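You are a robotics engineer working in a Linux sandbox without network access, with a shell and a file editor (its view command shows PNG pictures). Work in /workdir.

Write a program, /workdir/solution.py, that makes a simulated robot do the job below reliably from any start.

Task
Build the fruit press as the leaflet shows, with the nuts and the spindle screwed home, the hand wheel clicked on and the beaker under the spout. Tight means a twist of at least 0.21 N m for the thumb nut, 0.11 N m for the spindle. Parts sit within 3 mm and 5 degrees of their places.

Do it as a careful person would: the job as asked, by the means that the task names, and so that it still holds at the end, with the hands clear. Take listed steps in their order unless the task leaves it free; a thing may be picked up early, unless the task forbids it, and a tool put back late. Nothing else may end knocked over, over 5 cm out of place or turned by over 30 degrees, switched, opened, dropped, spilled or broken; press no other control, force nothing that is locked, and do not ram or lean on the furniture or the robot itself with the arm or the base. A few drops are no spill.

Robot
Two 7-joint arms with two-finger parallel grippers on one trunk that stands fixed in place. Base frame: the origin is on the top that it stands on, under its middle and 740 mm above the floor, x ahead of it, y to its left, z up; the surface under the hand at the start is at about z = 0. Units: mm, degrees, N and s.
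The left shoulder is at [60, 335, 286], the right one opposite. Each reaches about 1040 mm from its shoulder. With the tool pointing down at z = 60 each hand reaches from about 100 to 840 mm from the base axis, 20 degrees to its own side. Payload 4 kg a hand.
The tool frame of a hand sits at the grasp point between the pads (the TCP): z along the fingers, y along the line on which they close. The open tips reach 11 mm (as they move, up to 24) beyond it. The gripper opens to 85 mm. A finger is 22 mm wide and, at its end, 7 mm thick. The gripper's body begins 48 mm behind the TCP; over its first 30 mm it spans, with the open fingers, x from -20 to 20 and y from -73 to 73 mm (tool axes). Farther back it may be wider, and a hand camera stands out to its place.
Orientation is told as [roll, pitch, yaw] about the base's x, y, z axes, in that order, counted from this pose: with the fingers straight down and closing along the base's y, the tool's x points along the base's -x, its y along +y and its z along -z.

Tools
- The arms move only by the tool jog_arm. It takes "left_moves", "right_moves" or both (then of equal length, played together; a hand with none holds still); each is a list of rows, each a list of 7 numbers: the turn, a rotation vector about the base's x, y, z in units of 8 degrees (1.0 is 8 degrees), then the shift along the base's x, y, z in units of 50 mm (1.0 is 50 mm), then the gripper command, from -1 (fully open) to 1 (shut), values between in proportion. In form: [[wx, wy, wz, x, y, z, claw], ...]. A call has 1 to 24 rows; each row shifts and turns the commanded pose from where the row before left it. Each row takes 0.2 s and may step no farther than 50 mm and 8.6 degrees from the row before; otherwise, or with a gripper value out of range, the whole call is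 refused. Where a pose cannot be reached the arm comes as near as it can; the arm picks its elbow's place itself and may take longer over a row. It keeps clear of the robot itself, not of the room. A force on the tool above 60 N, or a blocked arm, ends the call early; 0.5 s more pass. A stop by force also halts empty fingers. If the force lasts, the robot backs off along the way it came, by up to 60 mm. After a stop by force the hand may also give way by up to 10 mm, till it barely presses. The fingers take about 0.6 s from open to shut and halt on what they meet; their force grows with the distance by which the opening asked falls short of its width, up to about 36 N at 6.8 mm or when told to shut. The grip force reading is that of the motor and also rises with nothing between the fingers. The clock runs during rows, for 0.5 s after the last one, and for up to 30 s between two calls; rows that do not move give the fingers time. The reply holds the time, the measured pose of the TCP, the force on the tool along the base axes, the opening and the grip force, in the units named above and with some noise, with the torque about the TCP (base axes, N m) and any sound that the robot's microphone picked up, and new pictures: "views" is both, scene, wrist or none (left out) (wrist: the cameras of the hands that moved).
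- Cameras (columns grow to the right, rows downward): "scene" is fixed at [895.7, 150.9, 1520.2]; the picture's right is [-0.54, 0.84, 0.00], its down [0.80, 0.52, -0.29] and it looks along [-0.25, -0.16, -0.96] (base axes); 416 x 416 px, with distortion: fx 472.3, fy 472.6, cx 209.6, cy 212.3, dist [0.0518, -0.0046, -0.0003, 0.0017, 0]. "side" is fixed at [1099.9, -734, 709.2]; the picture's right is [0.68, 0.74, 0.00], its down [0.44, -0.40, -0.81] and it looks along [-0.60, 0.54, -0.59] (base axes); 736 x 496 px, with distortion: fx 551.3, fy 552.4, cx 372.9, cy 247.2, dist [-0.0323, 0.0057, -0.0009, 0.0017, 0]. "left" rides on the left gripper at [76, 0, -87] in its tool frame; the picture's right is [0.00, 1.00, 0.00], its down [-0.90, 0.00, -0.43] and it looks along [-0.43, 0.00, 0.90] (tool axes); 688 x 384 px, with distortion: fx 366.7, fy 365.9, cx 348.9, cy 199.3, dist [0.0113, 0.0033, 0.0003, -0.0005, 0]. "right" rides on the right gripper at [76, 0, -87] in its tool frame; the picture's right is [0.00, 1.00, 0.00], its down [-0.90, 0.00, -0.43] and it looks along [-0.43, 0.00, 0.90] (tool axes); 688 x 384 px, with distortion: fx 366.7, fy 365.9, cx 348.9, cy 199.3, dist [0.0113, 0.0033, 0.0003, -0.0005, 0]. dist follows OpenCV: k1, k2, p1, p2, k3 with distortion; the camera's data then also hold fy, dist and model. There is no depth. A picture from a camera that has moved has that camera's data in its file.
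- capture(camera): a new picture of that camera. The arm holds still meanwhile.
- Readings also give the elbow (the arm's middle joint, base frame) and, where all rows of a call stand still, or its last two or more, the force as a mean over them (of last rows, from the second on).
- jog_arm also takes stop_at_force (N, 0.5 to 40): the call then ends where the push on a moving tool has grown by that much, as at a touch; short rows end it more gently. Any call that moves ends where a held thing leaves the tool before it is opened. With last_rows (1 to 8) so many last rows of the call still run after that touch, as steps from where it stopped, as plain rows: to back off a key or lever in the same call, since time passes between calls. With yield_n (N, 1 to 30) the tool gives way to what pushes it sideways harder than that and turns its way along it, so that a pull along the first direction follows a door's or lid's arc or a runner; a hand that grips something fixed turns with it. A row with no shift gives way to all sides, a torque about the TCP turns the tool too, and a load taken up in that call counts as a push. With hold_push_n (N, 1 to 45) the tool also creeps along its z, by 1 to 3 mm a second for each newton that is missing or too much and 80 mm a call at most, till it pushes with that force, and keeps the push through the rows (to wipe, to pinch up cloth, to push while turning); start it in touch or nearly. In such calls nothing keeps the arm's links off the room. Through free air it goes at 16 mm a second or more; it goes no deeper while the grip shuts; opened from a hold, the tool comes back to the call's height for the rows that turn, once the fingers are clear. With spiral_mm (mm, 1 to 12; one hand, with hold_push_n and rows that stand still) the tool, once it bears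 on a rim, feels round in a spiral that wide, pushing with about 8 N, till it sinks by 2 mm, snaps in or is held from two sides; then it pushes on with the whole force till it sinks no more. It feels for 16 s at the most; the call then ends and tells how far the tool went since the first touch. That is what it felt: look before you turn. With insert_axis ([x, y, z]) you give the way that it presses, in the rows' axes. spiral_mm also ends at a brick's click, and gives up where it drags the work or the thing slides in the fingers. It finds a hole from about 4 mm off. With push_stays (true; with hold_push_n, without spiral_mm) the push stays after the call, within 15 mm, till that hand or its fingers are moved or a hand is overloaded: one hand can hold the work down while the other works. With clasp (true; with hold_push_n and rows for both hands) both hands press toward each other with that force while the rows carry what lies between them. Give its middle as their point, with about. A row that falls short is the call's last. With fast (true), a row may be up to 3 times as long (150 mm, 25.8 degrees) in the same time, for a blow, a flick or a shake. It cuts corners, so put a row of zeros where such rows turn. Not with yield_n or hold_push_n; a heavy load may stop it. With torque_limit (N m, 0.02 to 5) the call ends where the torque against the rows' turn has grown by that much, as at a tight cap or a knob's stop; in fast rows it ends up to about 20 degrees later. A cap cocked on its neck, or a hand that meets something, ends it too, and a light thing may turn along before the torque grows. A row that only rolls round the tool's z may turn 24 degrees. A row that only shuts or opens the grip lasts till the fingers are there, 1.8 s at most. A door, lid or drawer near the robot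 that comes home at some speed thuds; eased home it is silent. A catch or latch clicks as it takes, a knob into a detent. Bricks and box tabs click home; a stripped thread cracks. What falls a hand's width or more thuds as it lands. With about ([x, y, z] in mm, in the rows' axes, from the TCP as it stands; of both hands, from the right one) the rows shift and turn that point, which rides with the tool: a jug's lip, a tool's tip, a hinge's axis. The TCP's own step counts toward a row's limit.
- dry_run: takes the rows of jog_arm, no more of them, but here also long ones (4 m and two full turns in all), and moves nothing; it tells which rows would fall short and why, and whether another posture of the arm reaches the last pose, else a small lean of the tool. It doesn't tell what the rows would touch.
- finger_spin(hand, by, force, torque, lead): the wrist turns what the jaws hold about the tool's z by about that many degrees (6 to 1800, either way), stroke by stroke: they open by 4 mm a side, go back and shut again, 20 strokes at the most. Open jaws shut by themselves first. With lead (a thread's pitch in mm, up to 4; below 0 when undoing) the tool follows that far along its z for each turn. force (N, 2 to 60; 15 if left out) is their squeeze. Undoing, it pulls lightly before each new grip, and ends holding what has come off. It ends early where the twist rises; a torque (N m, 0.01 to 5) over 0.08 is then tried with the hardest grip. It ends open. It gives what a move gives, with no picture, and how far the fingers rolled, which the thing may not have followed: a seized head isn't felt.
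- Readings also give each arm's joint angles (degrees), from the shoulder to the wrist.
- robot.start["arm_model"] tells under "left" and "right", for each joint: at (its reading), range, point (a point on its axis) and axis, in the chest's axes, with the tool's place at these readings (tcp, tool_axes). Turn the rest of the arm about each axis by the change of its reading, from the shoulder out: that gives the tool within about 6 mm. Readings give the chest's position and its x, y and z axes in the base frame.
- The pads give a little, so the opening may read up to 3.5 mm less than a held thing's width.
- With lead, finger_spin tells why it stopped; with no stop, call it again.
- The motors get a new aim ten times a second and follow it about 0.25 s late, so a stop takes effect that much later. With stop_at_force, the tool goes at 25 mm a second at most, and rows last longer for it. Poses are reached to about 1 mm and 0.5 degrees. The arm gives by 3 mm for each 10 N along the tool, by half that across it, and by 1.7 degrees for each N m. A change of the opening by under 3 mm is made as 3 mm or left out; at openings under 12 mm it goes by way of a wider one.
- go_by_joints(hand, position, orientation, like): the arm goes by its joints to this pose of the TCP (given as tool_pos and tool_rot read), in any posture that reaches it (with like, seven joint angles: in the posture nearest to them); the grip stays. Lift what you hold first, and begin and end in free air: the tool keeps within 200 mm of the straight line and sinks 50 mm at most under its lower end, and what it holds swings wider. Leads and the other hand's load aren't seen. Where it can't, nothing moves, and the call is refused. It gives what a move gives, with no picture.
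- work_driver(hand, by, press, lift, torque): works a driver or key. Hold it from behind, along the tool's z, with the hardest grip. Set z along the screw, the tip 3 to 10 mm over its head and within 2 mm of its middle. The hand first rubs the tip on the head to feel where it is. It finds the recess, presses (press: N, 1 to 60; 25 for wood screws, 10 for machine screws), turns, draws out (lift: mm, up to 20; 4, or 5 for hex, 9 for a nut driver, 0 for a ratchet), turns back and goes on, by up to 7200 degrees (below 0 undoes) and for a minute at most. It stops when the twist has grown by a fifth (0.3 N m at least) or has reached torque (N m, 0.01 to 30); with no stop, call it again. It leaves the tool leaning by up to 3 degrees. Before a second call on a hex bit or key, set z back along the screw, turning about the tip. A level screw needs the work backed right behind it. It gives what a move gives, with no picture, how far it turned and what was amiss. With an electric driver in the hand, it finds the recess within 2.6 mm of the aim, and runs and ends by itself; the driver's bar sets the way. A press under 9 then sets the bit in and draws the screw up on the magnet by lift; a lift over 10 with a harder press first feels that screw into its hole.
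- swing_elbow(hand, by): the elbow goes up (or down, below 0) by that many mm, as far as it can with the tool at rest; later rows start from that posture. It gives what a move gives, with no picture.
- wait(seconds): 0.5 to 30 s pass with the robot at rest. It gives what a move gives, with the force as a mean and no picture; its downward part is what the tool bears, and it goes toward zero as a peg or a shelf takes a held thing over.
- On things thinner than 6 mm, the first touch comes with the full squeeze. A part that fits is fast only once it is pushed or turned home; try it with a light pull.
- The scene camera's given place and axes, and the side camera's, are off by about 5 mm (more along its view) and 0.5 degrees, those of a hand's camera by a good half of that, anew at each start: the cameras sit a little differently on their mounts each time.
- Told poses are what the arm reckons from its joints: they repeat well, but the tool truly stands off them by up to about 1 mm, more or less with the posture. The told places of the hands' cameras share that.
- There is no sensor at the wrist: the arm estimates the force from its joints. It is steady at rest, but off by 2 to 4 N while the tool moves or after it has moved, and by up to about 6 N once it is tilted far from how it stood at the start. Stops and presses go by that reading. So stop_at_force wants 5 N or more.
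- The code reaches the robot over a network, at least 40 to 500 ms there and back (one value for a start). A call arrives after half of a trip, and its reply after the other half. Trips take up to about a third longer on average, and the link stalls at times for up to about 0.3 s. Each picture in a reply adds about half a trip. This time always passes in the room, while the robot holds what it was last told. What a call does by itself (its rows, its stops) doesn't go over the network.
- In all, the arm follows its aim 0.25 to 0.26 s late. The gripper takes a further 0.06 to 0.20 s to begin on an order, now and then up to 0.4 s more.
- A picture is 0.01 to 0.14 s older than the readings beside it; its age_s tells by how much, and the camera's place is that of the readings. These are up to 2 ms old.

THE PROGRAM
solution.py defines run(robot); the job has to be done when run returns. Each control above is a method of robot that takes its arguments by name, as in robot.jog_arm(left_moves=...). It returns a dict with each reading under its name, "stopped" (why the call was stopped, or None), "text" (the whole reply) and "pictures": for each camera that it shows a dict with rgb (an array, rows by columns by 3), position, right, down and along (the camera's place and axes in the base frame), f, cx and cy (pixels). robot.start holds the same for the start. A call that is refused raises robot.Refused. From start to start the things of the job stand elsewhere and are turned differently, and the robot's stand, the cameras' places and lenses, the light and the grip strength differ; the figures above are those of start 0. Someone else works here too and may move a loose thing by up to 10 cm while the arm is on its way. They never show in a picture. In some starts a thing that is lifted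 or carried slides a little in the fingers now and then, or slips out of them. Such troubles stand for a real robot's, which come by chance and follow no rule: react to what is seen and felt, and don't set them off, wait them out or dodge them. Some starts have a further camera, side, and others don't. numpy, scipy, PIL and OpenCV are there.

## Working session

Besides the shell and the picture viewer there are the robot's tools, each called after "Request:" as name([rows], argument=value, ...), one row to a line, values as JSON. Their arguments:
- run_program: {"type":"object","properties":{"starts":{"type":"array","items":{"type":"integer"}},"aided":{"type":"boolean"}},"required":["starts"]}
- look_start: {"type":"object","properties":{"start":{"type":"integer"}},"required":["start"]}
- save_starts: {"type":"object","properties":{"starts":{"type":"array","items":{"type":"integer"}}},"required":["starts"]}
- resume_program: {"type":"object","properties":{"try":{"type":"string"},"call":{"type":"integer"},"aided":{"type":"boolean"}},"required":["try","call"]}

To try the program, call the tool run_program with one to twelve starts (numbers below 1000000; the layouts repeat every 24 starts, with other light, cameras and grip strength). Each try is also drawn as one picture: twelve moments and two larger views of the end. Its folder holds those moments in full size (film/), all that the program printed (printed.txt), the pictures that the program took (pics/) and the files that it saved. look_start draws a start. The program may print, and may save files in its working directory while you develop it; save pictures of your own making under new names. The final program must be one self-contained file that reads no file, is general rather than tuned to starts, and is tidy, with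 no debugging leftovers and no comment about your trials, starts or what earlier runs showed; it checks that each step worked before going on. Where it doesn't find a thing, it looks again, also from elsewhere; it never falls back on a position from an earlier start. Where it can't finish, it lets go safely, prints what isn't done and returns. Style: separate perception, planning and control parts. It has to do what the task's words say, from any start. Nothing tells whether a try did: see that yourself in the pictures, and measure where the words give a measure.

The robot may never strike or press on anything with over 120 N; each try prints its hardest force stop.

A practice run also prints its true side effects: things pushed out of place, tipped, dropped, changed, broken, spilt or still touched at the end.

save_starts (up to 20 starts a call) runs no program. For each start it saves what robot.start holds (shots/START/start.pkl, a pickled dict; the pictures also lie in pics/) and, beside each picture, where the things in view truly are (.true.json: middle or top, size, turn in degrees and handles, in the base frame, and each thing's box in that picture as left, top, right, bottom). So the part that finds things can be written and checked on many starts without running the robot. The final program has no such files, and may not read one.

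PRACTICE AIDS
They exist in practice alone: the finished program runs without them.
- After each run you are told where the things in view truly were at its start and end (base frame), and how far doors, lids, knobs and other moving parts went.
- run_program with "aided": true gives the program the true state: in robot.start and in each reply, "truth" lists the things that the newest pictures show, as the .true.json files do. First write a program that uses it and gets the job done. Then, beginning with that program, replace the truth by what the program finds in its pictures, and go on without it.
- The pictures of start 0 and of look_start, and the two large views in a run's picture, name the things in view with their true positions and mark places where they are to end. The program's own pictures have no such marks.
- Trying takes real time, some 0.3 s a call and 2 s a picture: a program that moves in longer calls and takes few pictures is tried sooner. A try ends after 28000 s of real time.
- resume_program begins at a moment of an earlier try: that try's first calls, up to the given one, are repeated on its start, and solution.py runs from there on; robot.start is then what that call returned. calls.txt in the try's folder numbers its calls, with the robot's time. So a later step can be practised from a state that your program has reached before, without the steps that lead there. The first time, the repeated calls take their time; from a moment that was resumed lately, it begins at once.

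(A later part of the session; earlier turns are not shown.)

```bash
cd /workdir/dev; cat src/30_perception.py
```

```text
# ======================================================================================
# Perception: things are found by their colours and then placed exactly by their edges.
# ======================================================================================

class View:
    """A picture, freed of distortion, and the pose of its camera (x right, y down, z along)."""

    def __init__(self, picture, mount=np.eye(4), hand=None):
        self.lens = np.array([[picture["f"], 0, picture["cx"]],
                              [0, picture.get("fy", picture["f"]), picture["cy"]], [0, 0, 1.0]])
        rgb = np.asarray(picture["rgb"], np.float32)
        size = rgb.shape[1], rgb.shape[0]
        distortion = np.array(picture.get("dist", np.zeros(5)), float)
        maps = cv2.initUndistortRectifyMap(self.lens, distortion, None, self.lens, size, cv2.CV_32FC1)
        self.rgb = cv2.remap(rgb, *maps, cv2.INTER_CUBIC, borderMode=cv2.BORDER_REPLICATE).clip(0, 255)
        axes = np.array([picture["right"], picture["down"], picture["along"]], float).T
        self.told = shift(*picture["position"])
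        self.told[:3, :3] = Rotation.from_matrix(axes).as_matrix()
        self.pose = self.told @ mount
        self.hand = hand

    def project(self, points, pose=None):
        local = moved(inverse(self.pose if pose is None else pose), points)
        return (local / np.maximum(local[:, 2:], 1.0) @ self.lens.T)[:, :2]

    def rays(self, pixels):
        local = np.c_[pixels, np.ones(len(pixels))] @ inverse(self.lens).T
        return unit(local) @ self.pose[:3, :3].T

    def shows(self, points, border=3):
        pixels = self.project(points)
        ahead = (points - self.pose[:3, 3]) @ self.pose[:3, 2] > 20
        limit = np.array(self.rgb.shape[1::-1]) - 1 - border
        return ahead & (pixels >= border).all(1) & (pixels <= limit).all(1)

    def cast(self, things, pixels):
        """For each pixel: the distance to the first surface, its normal and its material."""
        origin, directions = self.pose[:3, 3], self.rays(pixels)
        depth = origin[2] / np.maximum(-directions[:, 2], 1e-3)
        normal = np.tile([0.0, 0.0, 1.0], (len(pixels), 1))
        material = np.full(len(pixels), "table", object)
        for thing in list(things) + ([self.hand] if self.hand else []):
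            eye, local = moved(inverse(thing.pose), origin), directions @ thing.pose[:3, :3]
            for solid in thing.shape.solids:
                toward = solid.middle - eye
                near = np.flatnonzero(toward @ toward - (local @ toward) ** 2 < solid.radius ** 2)
                if len(near) and solid.material != "camera":
                    distance, facing = solid.cast(eye, local[near])
                    first = distance < depth[near]
                    hit = near[first]
                    depth[hit], material[hit] = distance[first], solid.material
                    normal[hit] = facing[first] @ thing.pose[:3, :3].T
        return depth, normal, material


# How red, warm, rich in colour, dark and unlike the bluish table each material looks.
LOOKS = {"table": (0, 0, 0, 0, 0), "hand": (0, 0, 0, 0, 0), "steel": (0, 0, 0, 0, 0.6),
         "black": (0, 0, 0, 0.4, 0.6), "red": (1, 0, 0, 0, 0.6), "enamel": (1, 0, 0, 0, 0.6),
         "pale": (0, 1, 0, 0, 0.6), "wood": (0, 1, 1, 0, 0.6), "brass": (0, 1, 1, 0, 0.6)}


def looks_of(materials):
    return np.array([LOOKS[material] for material in materials], float).reshape(-1, 5)


def traits(rgb):
    """The looks of some colours."""
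    red, green, blue = np.moveaxis(rgb + 6, -1, 0)
    rosy, sunny = (red - green) / (red + green), (green - blue) / (green + blue)
    redness = ramp(rosy - 0.45 * sunny, 0.06, 0.22)
    warmth, richness = ramp(rosy + sunny, -0.03, 0.12), ramp(sunny, 0.12, 0.45)
    return np.stack([redness, warmth * (1 - redness), richness * (1 - redness),
                     -np.log(red + green + blue), ramp(rosy, -0.09, 0.07)], -1)


def sample(image, pixels):
    pixels = pixels.astype(np.float32)
    return cv2.remap(image, pixels[..., 0], pixels[..., 1], cv2.INTER_LINEAR,
                     borderMode=cv2.BORDER_REPLICATE)


class Outline:
    """The edges of some things that a view should show, and the picture's edges across them."""

    STEP = 0.5

    def __init__(self, view, things, others, reach):
        self.view = view
        self._choose(things, list(things) + list(others))
        self.offsets = np.arange(-reach, reach + 0.1, self.STEP)
        self.peaks = self.fine = np.zeros((0, len(self.offsets)))
        if len(self.points):
            self._measure(reach)

    def _choose(self, things, scene):
        view = self.view
        points = np.vstack([moved(t.pose, t.shape.edges[0]) for t in things])
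        spans = np.vstack([t.shape.edges[1] @ t.pose[:3, :3].T * t.shape.edges[2][:, None] for t in things])
        inside = view.shows(points)
        points, spans = points[inside], spans[inside]
        pixels = view.project(points)
        run = view.project(points + spans) - pixels
        across = unit(run) @ [[0, 1], [-1, 0]]
        (depth_a, normal_a, side_a), (depth_b, normal_b, side_b) = (
            view.cast(scene, pixels + offset * across) for offset in (-0.03, 0.03))
        visible = np.abs(np.minimum(depth_a, depth_b) - norm(points - view.pose[:3, 3], axis=1)) < 1.5
        sharp = (np.abs(depth_a - depth_b) > 4) | ((normal_a * normal_b).sum(1) < 0.8)
        keep = np.flatnonzero(visible & ((side_a != side_b) | sharp & (side_a != "enamel")))
        for offset in (-3, 3):
            keep = keep[view.cast(scene, pixels[keep] + offset * across[keep])[2] != "hand"]
        self.points, self.pixels, self.across = points[keep], pixels[keep], across[keep]
        self.contrast = looks_of(side_b[keep]) - looks_of(side_a[keep])
        self.weights = np.minimum(norm(run[keep], axis=1) / 3, 1.5)
        self.weights *= np.where(self.contrast.any(1), 1.0, 0.5)

    def _measure(self, reach):
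        offsets = np.arange(-reach - 2, reach + 2.1, self.STEP)
        line = self.pixels[:, None] + offsets[:, None] * self.across[:, None]
        along = (self.across @ [[0, 1], [-1, 0]])[:, None]
        colours = np.mean([sample(self.view.rgb, line + side * along) for side in (-1, 0, 1)], axis=0)
        slope = norm(colours[:, 5:-1] - colours[:, 1:-5], axis=2)
        before, here, after = slope[:, :-2], slope[:, 1:-1], slope[:, 2:]
        change = traits(colours[:, 8:]) - traits(colours[:, :-8])
        size = (self.contrast ** 2).sum(1)[:, None]
        agreement = np.einsum("nsk,nk->ns", change, self.contrast) / np.maximum(size, 1)
        agreement = np.where(size > 0, np.interp(agreement, [-0.1, 0.0, 0.3], [0.0, 0.25, 1.0]), 1.0)
        self.peaks = np.where((here >= before) & (here > after), ramp(here, 7, 35) * agreement, 0.0)
        bend = np.minimum(before - 2 * here + after, -1e-6)
        self.fine = self.offsets + self.STEP * np.clip((before - after) / (2 * bend), -0.5, 0.5)

    def rates(self, frame):
        """Pixels across each edge for each mm and degree that the things move in a frame."""
        camera = self.view.pose
        local = moved(inverse(camera), self.points)
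        flat = self.across * np.diag(self.view.lens)[:2] / local[:, 2:]
        pull = np.c_[flat, -(flat * local[:, :2]).sum(1) / local[:, 2]] @ camera[:3, :3].T
        twist = np.radians(np.cross(self.points - frame[:3, 3], pull))
        return np.c_[pull @ frame[:3, :3], twist @ frame[:3, :3]]

    def score(self, shifts, blur):
        """How well the picture backs the edges under each column of shifts."""
        backing = self.peaks.copy()
        for lag in range(1, int(2.5 * blur / self.STEP) + 1):
            faded = self.peaks * np.exp(-0.5 * (lag * self.STEP / blur) ** 2)
            backing[:, lag:] = np.maximum(backing[:, lag:], faded[:, :-lag])
            backing[:, :-lag] = np.maximum(backing[:, :-lag], faded[:, lag:])
        backing[:, [0, -1]] = 0
        columns = np.clip((shifts - self.offsets[0]) / self.STEP + 0.5, 0, len(self.offsets) - 1)
        return self.weights @ np.take_along_axis(backing, columns.astype(int), axis=1)

    def matches(self, shifts, blur):
        """Where the picture's edge lies across each edge, and how far that is to be trusted."""
        backing = self.peaks * np.exp(-0.5 * ((self.fine - shifts[:, None]) / blur) ** 2)
        best = np.arange(len(backing)), backing.argmax(1)
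        return self.fine[best], backing[best] * self.weights


@dataclass
class Fit:
    motion: np.ndarray      # takes the expected poses to the found ones
    support: float          # the share of the expected edges that the pictures show
    extent: float           # how much edge was to be seen
    outlines: list


def fit(views, things, others, frame, spread):
    """Moves things together, about a frame and within a spread of its six freedoms, onto their edges."""
    spread = np.array(spread, float)
    chance = np.random.default_rng(0)
    found = np.zeros(6)
    for scale in (1.0, 0.35, 0.0, 0.0):
        motion = frame @ nudge(found) @ inverse(frame)
        placed = [thing.at(motion @ thing.pose) for thing in things]
        sway = scale * (spread[:3].max() + np.radians(spread[3:].max()) * things[0].shape.radius)
        outlines = []
        for view in views:
            pixels_per_mm = view.lens[0, 0] / norm(placed[0].middle - view.pose[:3, 3])
            outlines.append(Outline(view, placed, others, int(min(4 + 2.5 * sway * pixels_per_mm, 40))))
        extent = sum(outline.weights.sum() for outline in outlines)
        if extent < 3:
            return Fit(np.eye(4), 0.0, extent, [])
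        rates = [outline.rates(motion @ frame) * spread for outline in outlines]
        prior = found / np.maximum(spread, 1e-9)
        step = np.zeros(6)
        for width, blur in [(1.0, 1.6), (0.4, 1.1), (0.15, 0.8)] if scale else []:
            scans = np.kron(np.eye(6)[spread > 0], np.linspace(-2.5, 2.5, 101)[:, None])
            trials = step + np.vstack([chance.normal(size=(1200, 6)) * width * 1.2, scans]) * scale
            merit = sum(o.score(r @ trials.T, blur) for o, r in zip(outlines, rates)) / extent
            step = trials[np.argmax(merit - 0.005 * ((prior + trials) ** 2).sum(1))]
        for blur in (1.2, 1.0, 0.8, 0.8):
            normal, pull, backing = np.eye(6), -prior, 0.0
            for outline, rate in zip(outlines, rates):
                offsets, trust = outline.matches(rate @ step, blur)
                normal = normal + rate.T @ (rate * trust[:, None])
                pull = pull + rate.T @ (offsets * trust)
                backing += trust.sum()
            step = np.linalg.solve(normal, pull)
        found = found + step * spread
    return Fit(frame @ nudge(found) @ inverse(frame), backing / extent, extent, outlines)


def colour_of(material):
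    """The trait that tells a material from the table, or None."""
    return next((trait for trait in (0, 1, 3) if LOOKS[material][trait]), None)


class Evidence:
    """What a view shows outside the known things: traits of colour, and edges by their direction."""

    DIRECTIONS = 8

    def __init__(self, view, known):
        self.view = view
        height, width = view.rgb.shape[:2]
        grid = np.stack(np.meshgrid(np.arange(2, width, 4), np.arange(2, height, 4)), -1)
        free = (view.cast(known, grid.reshape(-1, 2))[2] == "table").reshape(grid.shape[:2])
        free = cv2.resize(cv2.erode(free.astype(np.uint8), np.ones((2, 2))), (width, height))
        smooth = cv2.GaussianBlur(view.rgb, (0, 0), 0.8)
        seen = traits(smooth)
        dark = seen[..., 3] - np.percentile(seen[..., 3], 30)
        seen[..., 3] = ramp(dark, 0.15, 0.9) * (1 - seen[..., [0, 2]].max(2))
        self.layers = [seen[..., trait] * free for trait in range(4)]
        right, down = (cv2.Sobel(smooth, -1, *order) / 8 for order in ((1, 0), (0, 1)))
        for angle in np.arange(self.DIRECTIONS) * np.pi / self.DIRECTIONS:
            x, y = unit(view.pose[:2, :2].T @ [np.cos(angle), np.sin(angle)]).astype(np.float32)
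            slope = norm(x * right + y * down, axis=2) - norm(y * right - x * down, axis=2)
            self.layers.append(cv2.dilate(ramp(slope, 4, 20), np.ones((2, 2))) * free)

    def plan(self, layer, height, origin, cell, size):
        """A layer as a map of the level plane at some height."""
        plane = np.array([[cell, 0, origin[0]], [0, cell, origin[1]], [0, 0, height], [0, 0, 1]])
        camera = self.view.lens @ inverse(self.view.pose)[:3]
        return cv2.warpPerspective(self.layers[layer].astype(np.float32), camera @ plane, size,
                                   flags=cv2.INTER_LINEAR | cv2.WARP_INVERSE_MAP)


def colour_probes(thing, chance):
    """The trait of a thing's main colour, points on it that have it, and points beside it."""
    trait = colour_of(thing.shape.solids[0].material)
    skin = thing.skin
    plain = [solid for solid in thing.shape.solids if colour_of(solid.material) != trait]
    if plain and trait is not None:
        cover = skin[Shape(*plain).distance(thing.shape.skin) < 0.01]
        gap, nearest = cKDTree(cover[:, :2]).query(skin[:, :2])
        skin = skin[(gap > 3) | (cover[nearest, 2] < skin[:, 2] - 5)]
    angles = chance.uniform(0, 2 * np.pi, len(skin))
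    beside = skin + 9 * np.c_[np.cos(angles), np.sin(angles), np.zeros(len(skin))]
    beside = beside[cKDTree(skin[:, :2]).query(beside[:, :2])[0] > 5]
    return trait, chance.choice(skin, 80), chance.choice(beside, 40)


def edge_probes(thing, chance):
    """Points on the edges that a thing shows from above, and the bearings across them."""
    above = View({"rgb": np.zeros((400, 400, 3)), "position": [*thing.middle[:2], 3000], "f": 3000,
                  "cx": 200, "cy": 200, "right": [1, 0, 0], "down": [0, -1, 0], "along": [0, 0, -1]})
    outline = Outline(above, [thing], [], 1)
    chosen = chance.choice(len(outline.points), 100, p=outline.weights / outline.weights.sum())
    return outline.points[chosen], -bearing(outline.across[chosen].T)


def sweep(evidence, thing, area, period, count):
    """The likeliest poses of a thing that is shifted and turned within an area (x0, x1, y0, y1)."""
    cell = 2.5
    chance = np.random.default_rng(0)
    trait, inside, beside = colour_probes(thing, chance)
    edges, bearings = edge_probes(thing, chance)
    points = np.vstack([inside, beside, edges]) - [*thing.middle[:2], 0]
    share = 0.0 if trait is None else 0.4
    weights = np.r_[np.full(len(inside), share / len(inside)), np.full(len(beside), -0.8 * share / len(beside)),
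                    np.full(len(edges), (1 - share) / len(edges))].astype(np.float32)
    heights = np.round(points[:, 2] / 3) * 3
    radius = norm(points[:, :2], axis=1).max()
    pad = int(radius / cell) + 2
    columns, rows = int((area[1] - area[0]) / cell), int((area[3] - area[2]) / cell)

    @lru_cache(maxsize=None)
    def plan(layer, height):
        origin = area[0] - pad * cell, area[2] - pad * cell
        return evidence.plan(layer, height, origin, cell, (columns + 2 * pad, rows + 2 * pad))

    best, best_angle = np.zeros((rows, columns), np.float32), np.zeros((rows, columns))
    for angle in np.arange(0, period, np.degrees(6 / radius)) if period else [0]:
        total = np.zeros_like(best)
        corners = np.round(spun(points[:, :2], angle) / cell).astype(int) + pad
        directions = np.round((bearings + angle) / 180 * evidence.DIRECTIONS) % evidence.DIRECTIONS
        layers = np.r_[np.full(len(inside) + len(beside), trait or 0), 4 + directions].astype(int)
        for (column, row), layer, height, weight in zip(corners, layers, heights, weights):
            total += weight * plan(layer, height)[row:row + rows, column:column + columns]
        best_angle[total > best] = angle
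        best = np.maximum(best, total)
    places = []
    while len(places) < count and best.max() > 0.15:
        row, column = np.unravel_index(best.argmax(), best.shape)
        motion = (shift(area[0] + column * cell, area[2] + row * cell) @ turn(z=best_angle[row, column])
                  @ shift(*-thing.middle[:2]))
        places.append((float(best[row, column]), motion @ thing.pose))
        cv2.circle(best, (int(column), int(row)), int(max(15, radius / 4) / cell), 0, -1)
    return places


def centre_frame(thing):
    return shift(*thing.middle) @ turn(z=heading(thing.pose))


def search(views, thing, known, area, period):
    """The best match of a thing that stands somewhere in an area: its merit and its pose."""
    best = 0.0, None
    for view in views:
        for score, pose in sweep(Evidence(view, known), thing, area, period, 3):
            if score < best[0] - 0.3:
                break
            for guess in [pose] + ([pose @ turn(z=180)] if thing.name == "rack" else []):
                placed = thing.at(guess)
                found = fit([view], [placed], known, centre_frame(placed), (4, 4, 2, 0, 0, 4 if period else 0))
                merit = (score + found.support) / 2
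                if merit > best[0]:
                    best = merit, found.motion @ guess
    return best


def calibrate(views, thing, others):
    """How a hand's camera really sits on its mount, and the pose of the thing that the views show."""
    mount, pose = np.eye(4), thing.pose
    for spread in ((6, 6, 4, 0.4, 0.4, 2), (1, 1, 1, 0.3, 0.3, 0.5)):
        placed = thing.at(pose)
        frame = centre_frame(placed)
        sightings = []
        for view in views:
            view.pose = view.told @ mount
            found = fit([view], [placed], others, frame, spread)
            if found.support > 0.4:
                sightings.append((view.told, inverse(view.pose) @ found.motion @ frame))
        if len(sightings) < 3:
            return None

        def placing(values):
            return frame @ nudge([values[6], values[7], 0, 0, 0, values[8]])

        def misfit(values):
            errors = [values[:6] / [3, 3, 3, 0.3, 0.3, 0.3], values[6:] / 20]
            for told, seen in sightings:
                offset, rotation = step_between(placing(values), told @ nudge(values[:6]) @ seen)
                errors += [offset / [0.35, 0.35, 0.7], rotation / [0.25, 0.25, 0.15]]
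            return np.concatenate(errors)

        values = least_squares(misfit, np.zeros(9), loss="soft_l1", f_scale=2.0).x
        mount, pose = nudge(values[:6]), placing(values) @ inverse(frame) @ pose
    for view in views:
        view.pose = view.told @ mount
    return mount, pose
```

```bash
cd /workdir/dev; cat src/40_planning.py; cat src/50_control.py
```

```text
# ======================================================================================
# Planning: reach, clearance, grasps, viewpoints and routes.
# A stance is a tool pose as six numbers: its position, its lean about x and y, and its yaw,
# which counts on past a half turn so that the wrist is never asked to pass its stop.
# ======================================================================================

DOWN = np.array([0.0, 0.0, -1.0])


def pose_of(stance):
    return shift(*stance[:3]) @ turn(*stance[3:5]) @ turn(z=stance[5]) @ FINGERS_DOWN


class Limb:
    """The reach of an arm that works with its elbow up."""

    UPPER_ARM, FOREARM, WRIST = 421.0, 314.0, 309.5

    def __init__(self, shoulder):
        self.shoulder = np.array(shoulder, float)

    def elbow_and_wrist(self, tool):
        wrist = moved(tool, [0, 0, -self.WRIST])
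        out = unit(wrist - self.shoulder)
        span = np.clip(norm(wrist - self.shoulder), 150, self.UPPER_ARM + self.FOREARM)
        along = (self.UPPER_ARM ** 2 - self.FOREARM ** 2 + span ** 2) / (2 * span)
        up = unit(np.dot(DOWN, out) * out - DOWN)
        return self.shoulder + out * along + up * np.sqrt(max(self.UPPER_ARM ** 2 - along ** 2, 0)), wrist

    def posture(self, tool):
        """The span from shoulder to wrist, the wrist's bend, and its roll away from the far side."""
        elbow, wrist = self.elbow_and_wrist(tool)
        forearm = (wrist - elbow) @ tool[:3, :3]
        bend = angle_between(forearm, [0, 0, 1])
        level_roll = self.stance(tool)[5] - bearing(wrist - self.shoulder)
        roll = level_roll + wrapped(bearing(forearm) - level_roll) * ramp(bend, 15, 40)
        return norm(wrist - self.shoulder), bend, max(abs(roll), abs(level_roll))

    def strain(self, tool):
        """How awkward a pose is; infinite if it is out of reach."""
        span, bend, roll = self.posture(tool)
        if not 265 < span < 722 or bend > 112 or roll > 152:
            return np.inf
        return 1.5 * ramp(span, 695, 722) + ramp(bend, 25, 0) + (roll / 150) ** 2 + ramp(roll, 135, 152)

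    def stance(self, tool, near=None):
        """The stance of a pose, with the yaw that lies nearest to a given one or to the far side."""
        lean = unit(np.cross(DOWN, tool[:3, 2])) * angle_between(DOWN, tool[:3, 2])
        if near is None:
            near = bearing(moved(tool, [0, 0, -self.WRIST]) - self.shoulder)
        return np.r_[tool[:3, 3], lean[:2], near + wrapped(heading(turn(*-lean) @ tool) - near)]

    def outward_lean(self, point):
        return np.cross(DOWN, unit((point - self.shoulder) * [1, 1, 0]))[:2]

    def raised(self, stance, height):
        """A stance lifted to a height, and leaning outward as far as the reach demands."""
        stance = np.r_[stance[:2], max(stance[2], height), stance[3:]]
        for _ in range(20):
            span, bend, _ = self.posture(pose_of(stance))
            if span < 718 and bend < 110:
                break
            stance[3:5] += 2 * self.outward_lean(stance[:3])
        return stance


class Obstacles:
    """The table and the surfaces of the things on it."""

    FAR = 25.0

    def __init__(self, things):
        self.points = np.vstack([thing.skin for thing in things] + [np.zeros((0, 3))])

    def gap(self, shape, pose):
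        """The room that is left round a shape at a pose, counted up to FAR."""
        local = moved(inverse(pose), self.points)
        local = local[((local > shape.corners.min(0) - self.FAR) & (local < shape.corners.max(0) + self.FAR)).all(1)]
        gap = self.FAR
        for solid in shape.solids:
            near = local[((local - solid.middle) ** 2).sum(1) < (solid.radius + self.FAR) ** 2]
            gap = min(gap, solid.distance(near).min(initial=self.FAR))
        return gap

    def room(self, limb, tool, opening, load=None):
        """The room round the hand, its forearm and a load, which is a thing posed in the tool's frame."""
        hand = hand_shape(round(opening))
        elbow, wrist = limb.elbow_and_wrist(tool)
        tall = self.points[self.points[:, 2] > min(elbow[2], wrist[2]) - 90] - elbow
        share = np.clip(tall @ (wrist - elbow) / limb.FOREARM ** 2, 0, 1)
        forearm = norm(tall - share[:, None] * (wrist - elbow), axis=1).min(initial=np.inf) - 60
        room = min(self.gap(hand, tool), forearm, 3 * moved(tool, hand.corners)[:, 2].min())
        return room if load is None else min(room, self.gap(load.shape, tool @ load.pose))


def row_count(start, end, pace, turning=8.0):
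    change = end - start
    return max(norm(change[:3]) / pace, (norm(change[3:5]) + abs(change[5])) / turning)


def plan_route(limb, start, goal, obstacles, opening, load=None):
    """Stances that lead up, across and down to a goal with room to spare, or None."""
    def room(stance):
        return obstacles.room(limb, pose_of(stance), opening, load)

    def is_free(first, last, need):
        shares = np.linspace(0, 1, int(row_count(first, last, 12, 5)) + 2)
        return all(room(first + (last - first) * share) >= need for share in shares)

    leaving, arriving = (min(room(end) - 2, 8) for end in (start, goal))
    if is_free(start, goal, 18):
        return [goal]
    for need in (18, 8):
        for height in np.arange(max(start[2], goal[2]), 480, 25):
            up, over = limb.raised(start, height), limb.raised(goal, height)
            if is_free(up, over, need) and is_free(start, up, leaving) and is_free(over, goal, arriving):
                return [up, over, goal]
    return None


def plan_view(limb, target, distance, camera_bearing, obstacles, opening, obliquity=25.5):
    """A tool pose whose camera looks at a point, from about a bearing and so far off the vertical."""
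    choices = []
    for yaw, lean in product(camera_bearing + np.arange(-180, 180, 15), (0, 8, 16, 25.5, 34, 42)):
        tool = pose_of(np.r_[0, 0, 0, lean * limb.outward_lean(target), yaw])
        camera = tool @ CAMERA_IN_TOOL
        tool[:3, 3] = target - distance * camera[:3, 2] - camera[:3, 3]
        cost = (limb.strain(tool) + abs(yaw - camera_bearing) / 20 + lean / 40
                + abs(angle_between(camera[:3, 2], DOWN) - obliquity) / 10)
        if cost < np.inf:
            choices.append((cost, tool))
    choices.sort(key=lambda choice: choice[0])
    return next((tool for _, tool in choices if obstacles.room(limb, tool, opening) > 18), None)


@dataclass
class Transfer:
    cost: float
    grasp: Grasp
    pick: np.ndarray        # the part's pose where it is taken, turned to suit the grasp
    place: np.ndarray       # and its pose at the seat


def best_turn(limb, pose, period, grasp, obstacles, way_in):
    """Of the turns under which a part looks the same, the best for a grasp: its cost and the pose."""
    poses = [pose @ turn(z=angle) for angle in np.arange(0, 360, period or 15)]
    strains = [max(limb.strain(turned @ grasp.tool), limb.strain(shift(*way_in) @ turned @ grasp.tool))
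               for turned in poses]
    best = np.inf, None
    for index in np.argsort(strains):
        if strains[index] >= best[0]:
            break
        tool = poses[index] @ grasp.tool
        room = min(obstacles.room(limb, shift(*np.multiply(way_in, share)) @ tool, grasp.width + grasp.spare)
                   for share in (0, 0.15, 0.3, 0.6, 1))
        cost = strains[index] + 3 * ramp(room, 7, 1)
        if room > 1 and cost < best[0]:
            best = cost, poses[index]
    return best


def plan_transfer(limb, part, seat, obstacles, way_in):
    """The best way for an arm to take a part to a seat, or None."""
    kind = KINDS[part.name]
    best = None
    for grasp in sorted(kind.grasps, key=lambda grasp: grasp.cost):
        if best and grasp.cost >= best.cost:
            break
        pick_cost, pick = best_turn(limb, part.pose, kind.period, grasp, obstacles, (0, 0, kind.lift))
        if pick is None:
            continue
        place_cost, place = best_turn(limb, seat, kind.period, grasp, obstacles, way_in)
        cost = grasp.cost + pick_cost + place_cost
        if cost < (best.cost if best else np.inf):
            best = Transfer(cost, grasp, pick, place)
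    return best
# ======================================================================================
# Control: the arms' moves, grips and pictures.
# ======================================================================================

class Trouble(Exception):
    """A step did not go as it should."""


class Link:
    """The robot and its latest readings."""

    def __init__(self, robot):
        self.robot = robot
        self.readings = dict(robot.start)

    def call(self, control, **arguments):
        try:
            reply = getattr(self.robot, control)(**arguments)
        except self.robot.Refused as refusal:
            raise Trouble(f"{control} was refused: {refusal}") from refusal
        self.readings.update(reply)
        return reply

    def picture(self, camera):
        return self.call("capture", camera=camera)["pictures"][camera]


class Arm:
    MAX_ROWS = 20

    def __init__(self, link, side):
        self.link, self.side = link, side
        self.sign = 1 if side == "left" else -1
        self.limb = Limb(np.add(link.readings["chest position"], [60, 335 * self.sign, 0]))
        self.mount = np.eye(4)
        self.calibrated = False
        self.asked = 85.0
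        self.yaw = bearing(self.tool[:3, 3] - self.limb.shoulder) - self.sign * self.reading("joint angles")[6]
        self.load = None        # the held thing, posed in the tool's frame

    def reading(self, name):
        return np.array(self.link.readings[f"{self.side}_{name}"], float)

    @property
    def tool(self):
        pose = shift(*self.reading("tool_pos"))
        pose[:3, :3] = Rotation.from_euler("xyz", self.reading("tool_rot"), degrees=True).as_matrix()
        return pose @ turn(y=180)

    @property
    def stance(self):
        return self.stance_of(self.tool)

    @property
    def opening(self):
        return float(self.reading("grip_width"))

    def stance_of(self, tool):
        """The stance of a pose near the present one."""
        return self.limb.stance(tool, self.yaw)

    def follow(self, poses, **options):
        """Goes through poses, one to a row. Returns why the arm was stopped, or None."""
        claw = 1 - 2 * self.asked / 85
        for first in range(0, len(poses), self.MAX_ROWS):
            chain = [self.tool] + poses[first:first + self.MAX_ROWS]
            steps = [step_between(a, b) for a, b in zip(chain, chain[1:])]
            rows = [[*(rotation / 8 * min(1, 8.5 / max(norm(rotation), 1e-9))),
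                     *(offset / 50 * min(1, 49.5 / max(norm(offset), 1e-9))), claw] for offset, rotation in steps]
            moves = {f"{self.side}_moves": np.round(rows, 5).tolist()}
            stopped = self.link.call("jog_arm", **moves, **options)["stopped"]
            for pose in chain[1:] if not stopped else [self.tool]:
                self.yaw = self.stance_of(pose)[5]
            if stopped:
                return stopped
        return None

    def glide(self, goal, pace=45.0, **options):
        """Goes straight to a stance, easing in and out. Returns why the arm was stopped, or None."""
        start = self.stance
        count = int(np.ceil(row_count(start, goal, pace) - 1e-6))
        ease = [1 / 3, 2 / 3] if pace > 10 and row_count(start, goal, 12, 3) > 1 else []
        speeds = np.array(ease + [1.0] * max(count - len(ease), 0 if ease else 1) + ease[::-1])
        shares = np.cumsum(speeds) / speeds.sum()
        return self.follow([pose_of(start + (goal - start) * share) for share in shares], **options)

    def move(self, tool, pace=45.0):
        """Goes straight to a nearby pose through free air."""
        stopped = self.glide(self.stance_of(tool), pace)
        if stopped:
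            raise Trouble(f"the {self.side} arm was stopped: {stopped}")

    def feel(self, tool, force=7.0, pace=2.5):
        """Goes slowly toward a pose until it is there or touches. Returns whether it touched."""
        return self.glide(self.stance_of(tool), pace, stop_at_force=force) is not None

    def settle(self, tool, tolerance=0.3):
        for _ in range(3):
            if norm(self.tool[:3, 3] - tool[:3, 3]) > tolerance:
                self.move(tool)

    def travel(self, tool, obstacles):
        """Goes to a pose by a route that keeps clear of the obstacles."""
        route = plan_route(self.limb, self.stance, self.limb.stance(tool), obstacles,
                           max(self.opening, self.asked), self.load)
        if route is None:
            raise Trouble(f"the {self.side} arm has no free route")
        for stance in route:
            stopped = row_count(self.stance, stance, 2, 1) > 1 and self.glide(stance)
            if stopped:
                raise Trouble(f"the {self.side} arm was stopped: {stopped}")

    def grip(self, opening):
        self.asked = float(np.clip(opening, 0, 85))
        self.follow([self.tool])

    def look(self):
        self.follow([self.tool], views="wrist")
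        hand = Thing("hand", hand_shape(round(self.opening)), self.tool)
        return View(self.link.readings["pictures"][self.side], self.mount, hand)
```

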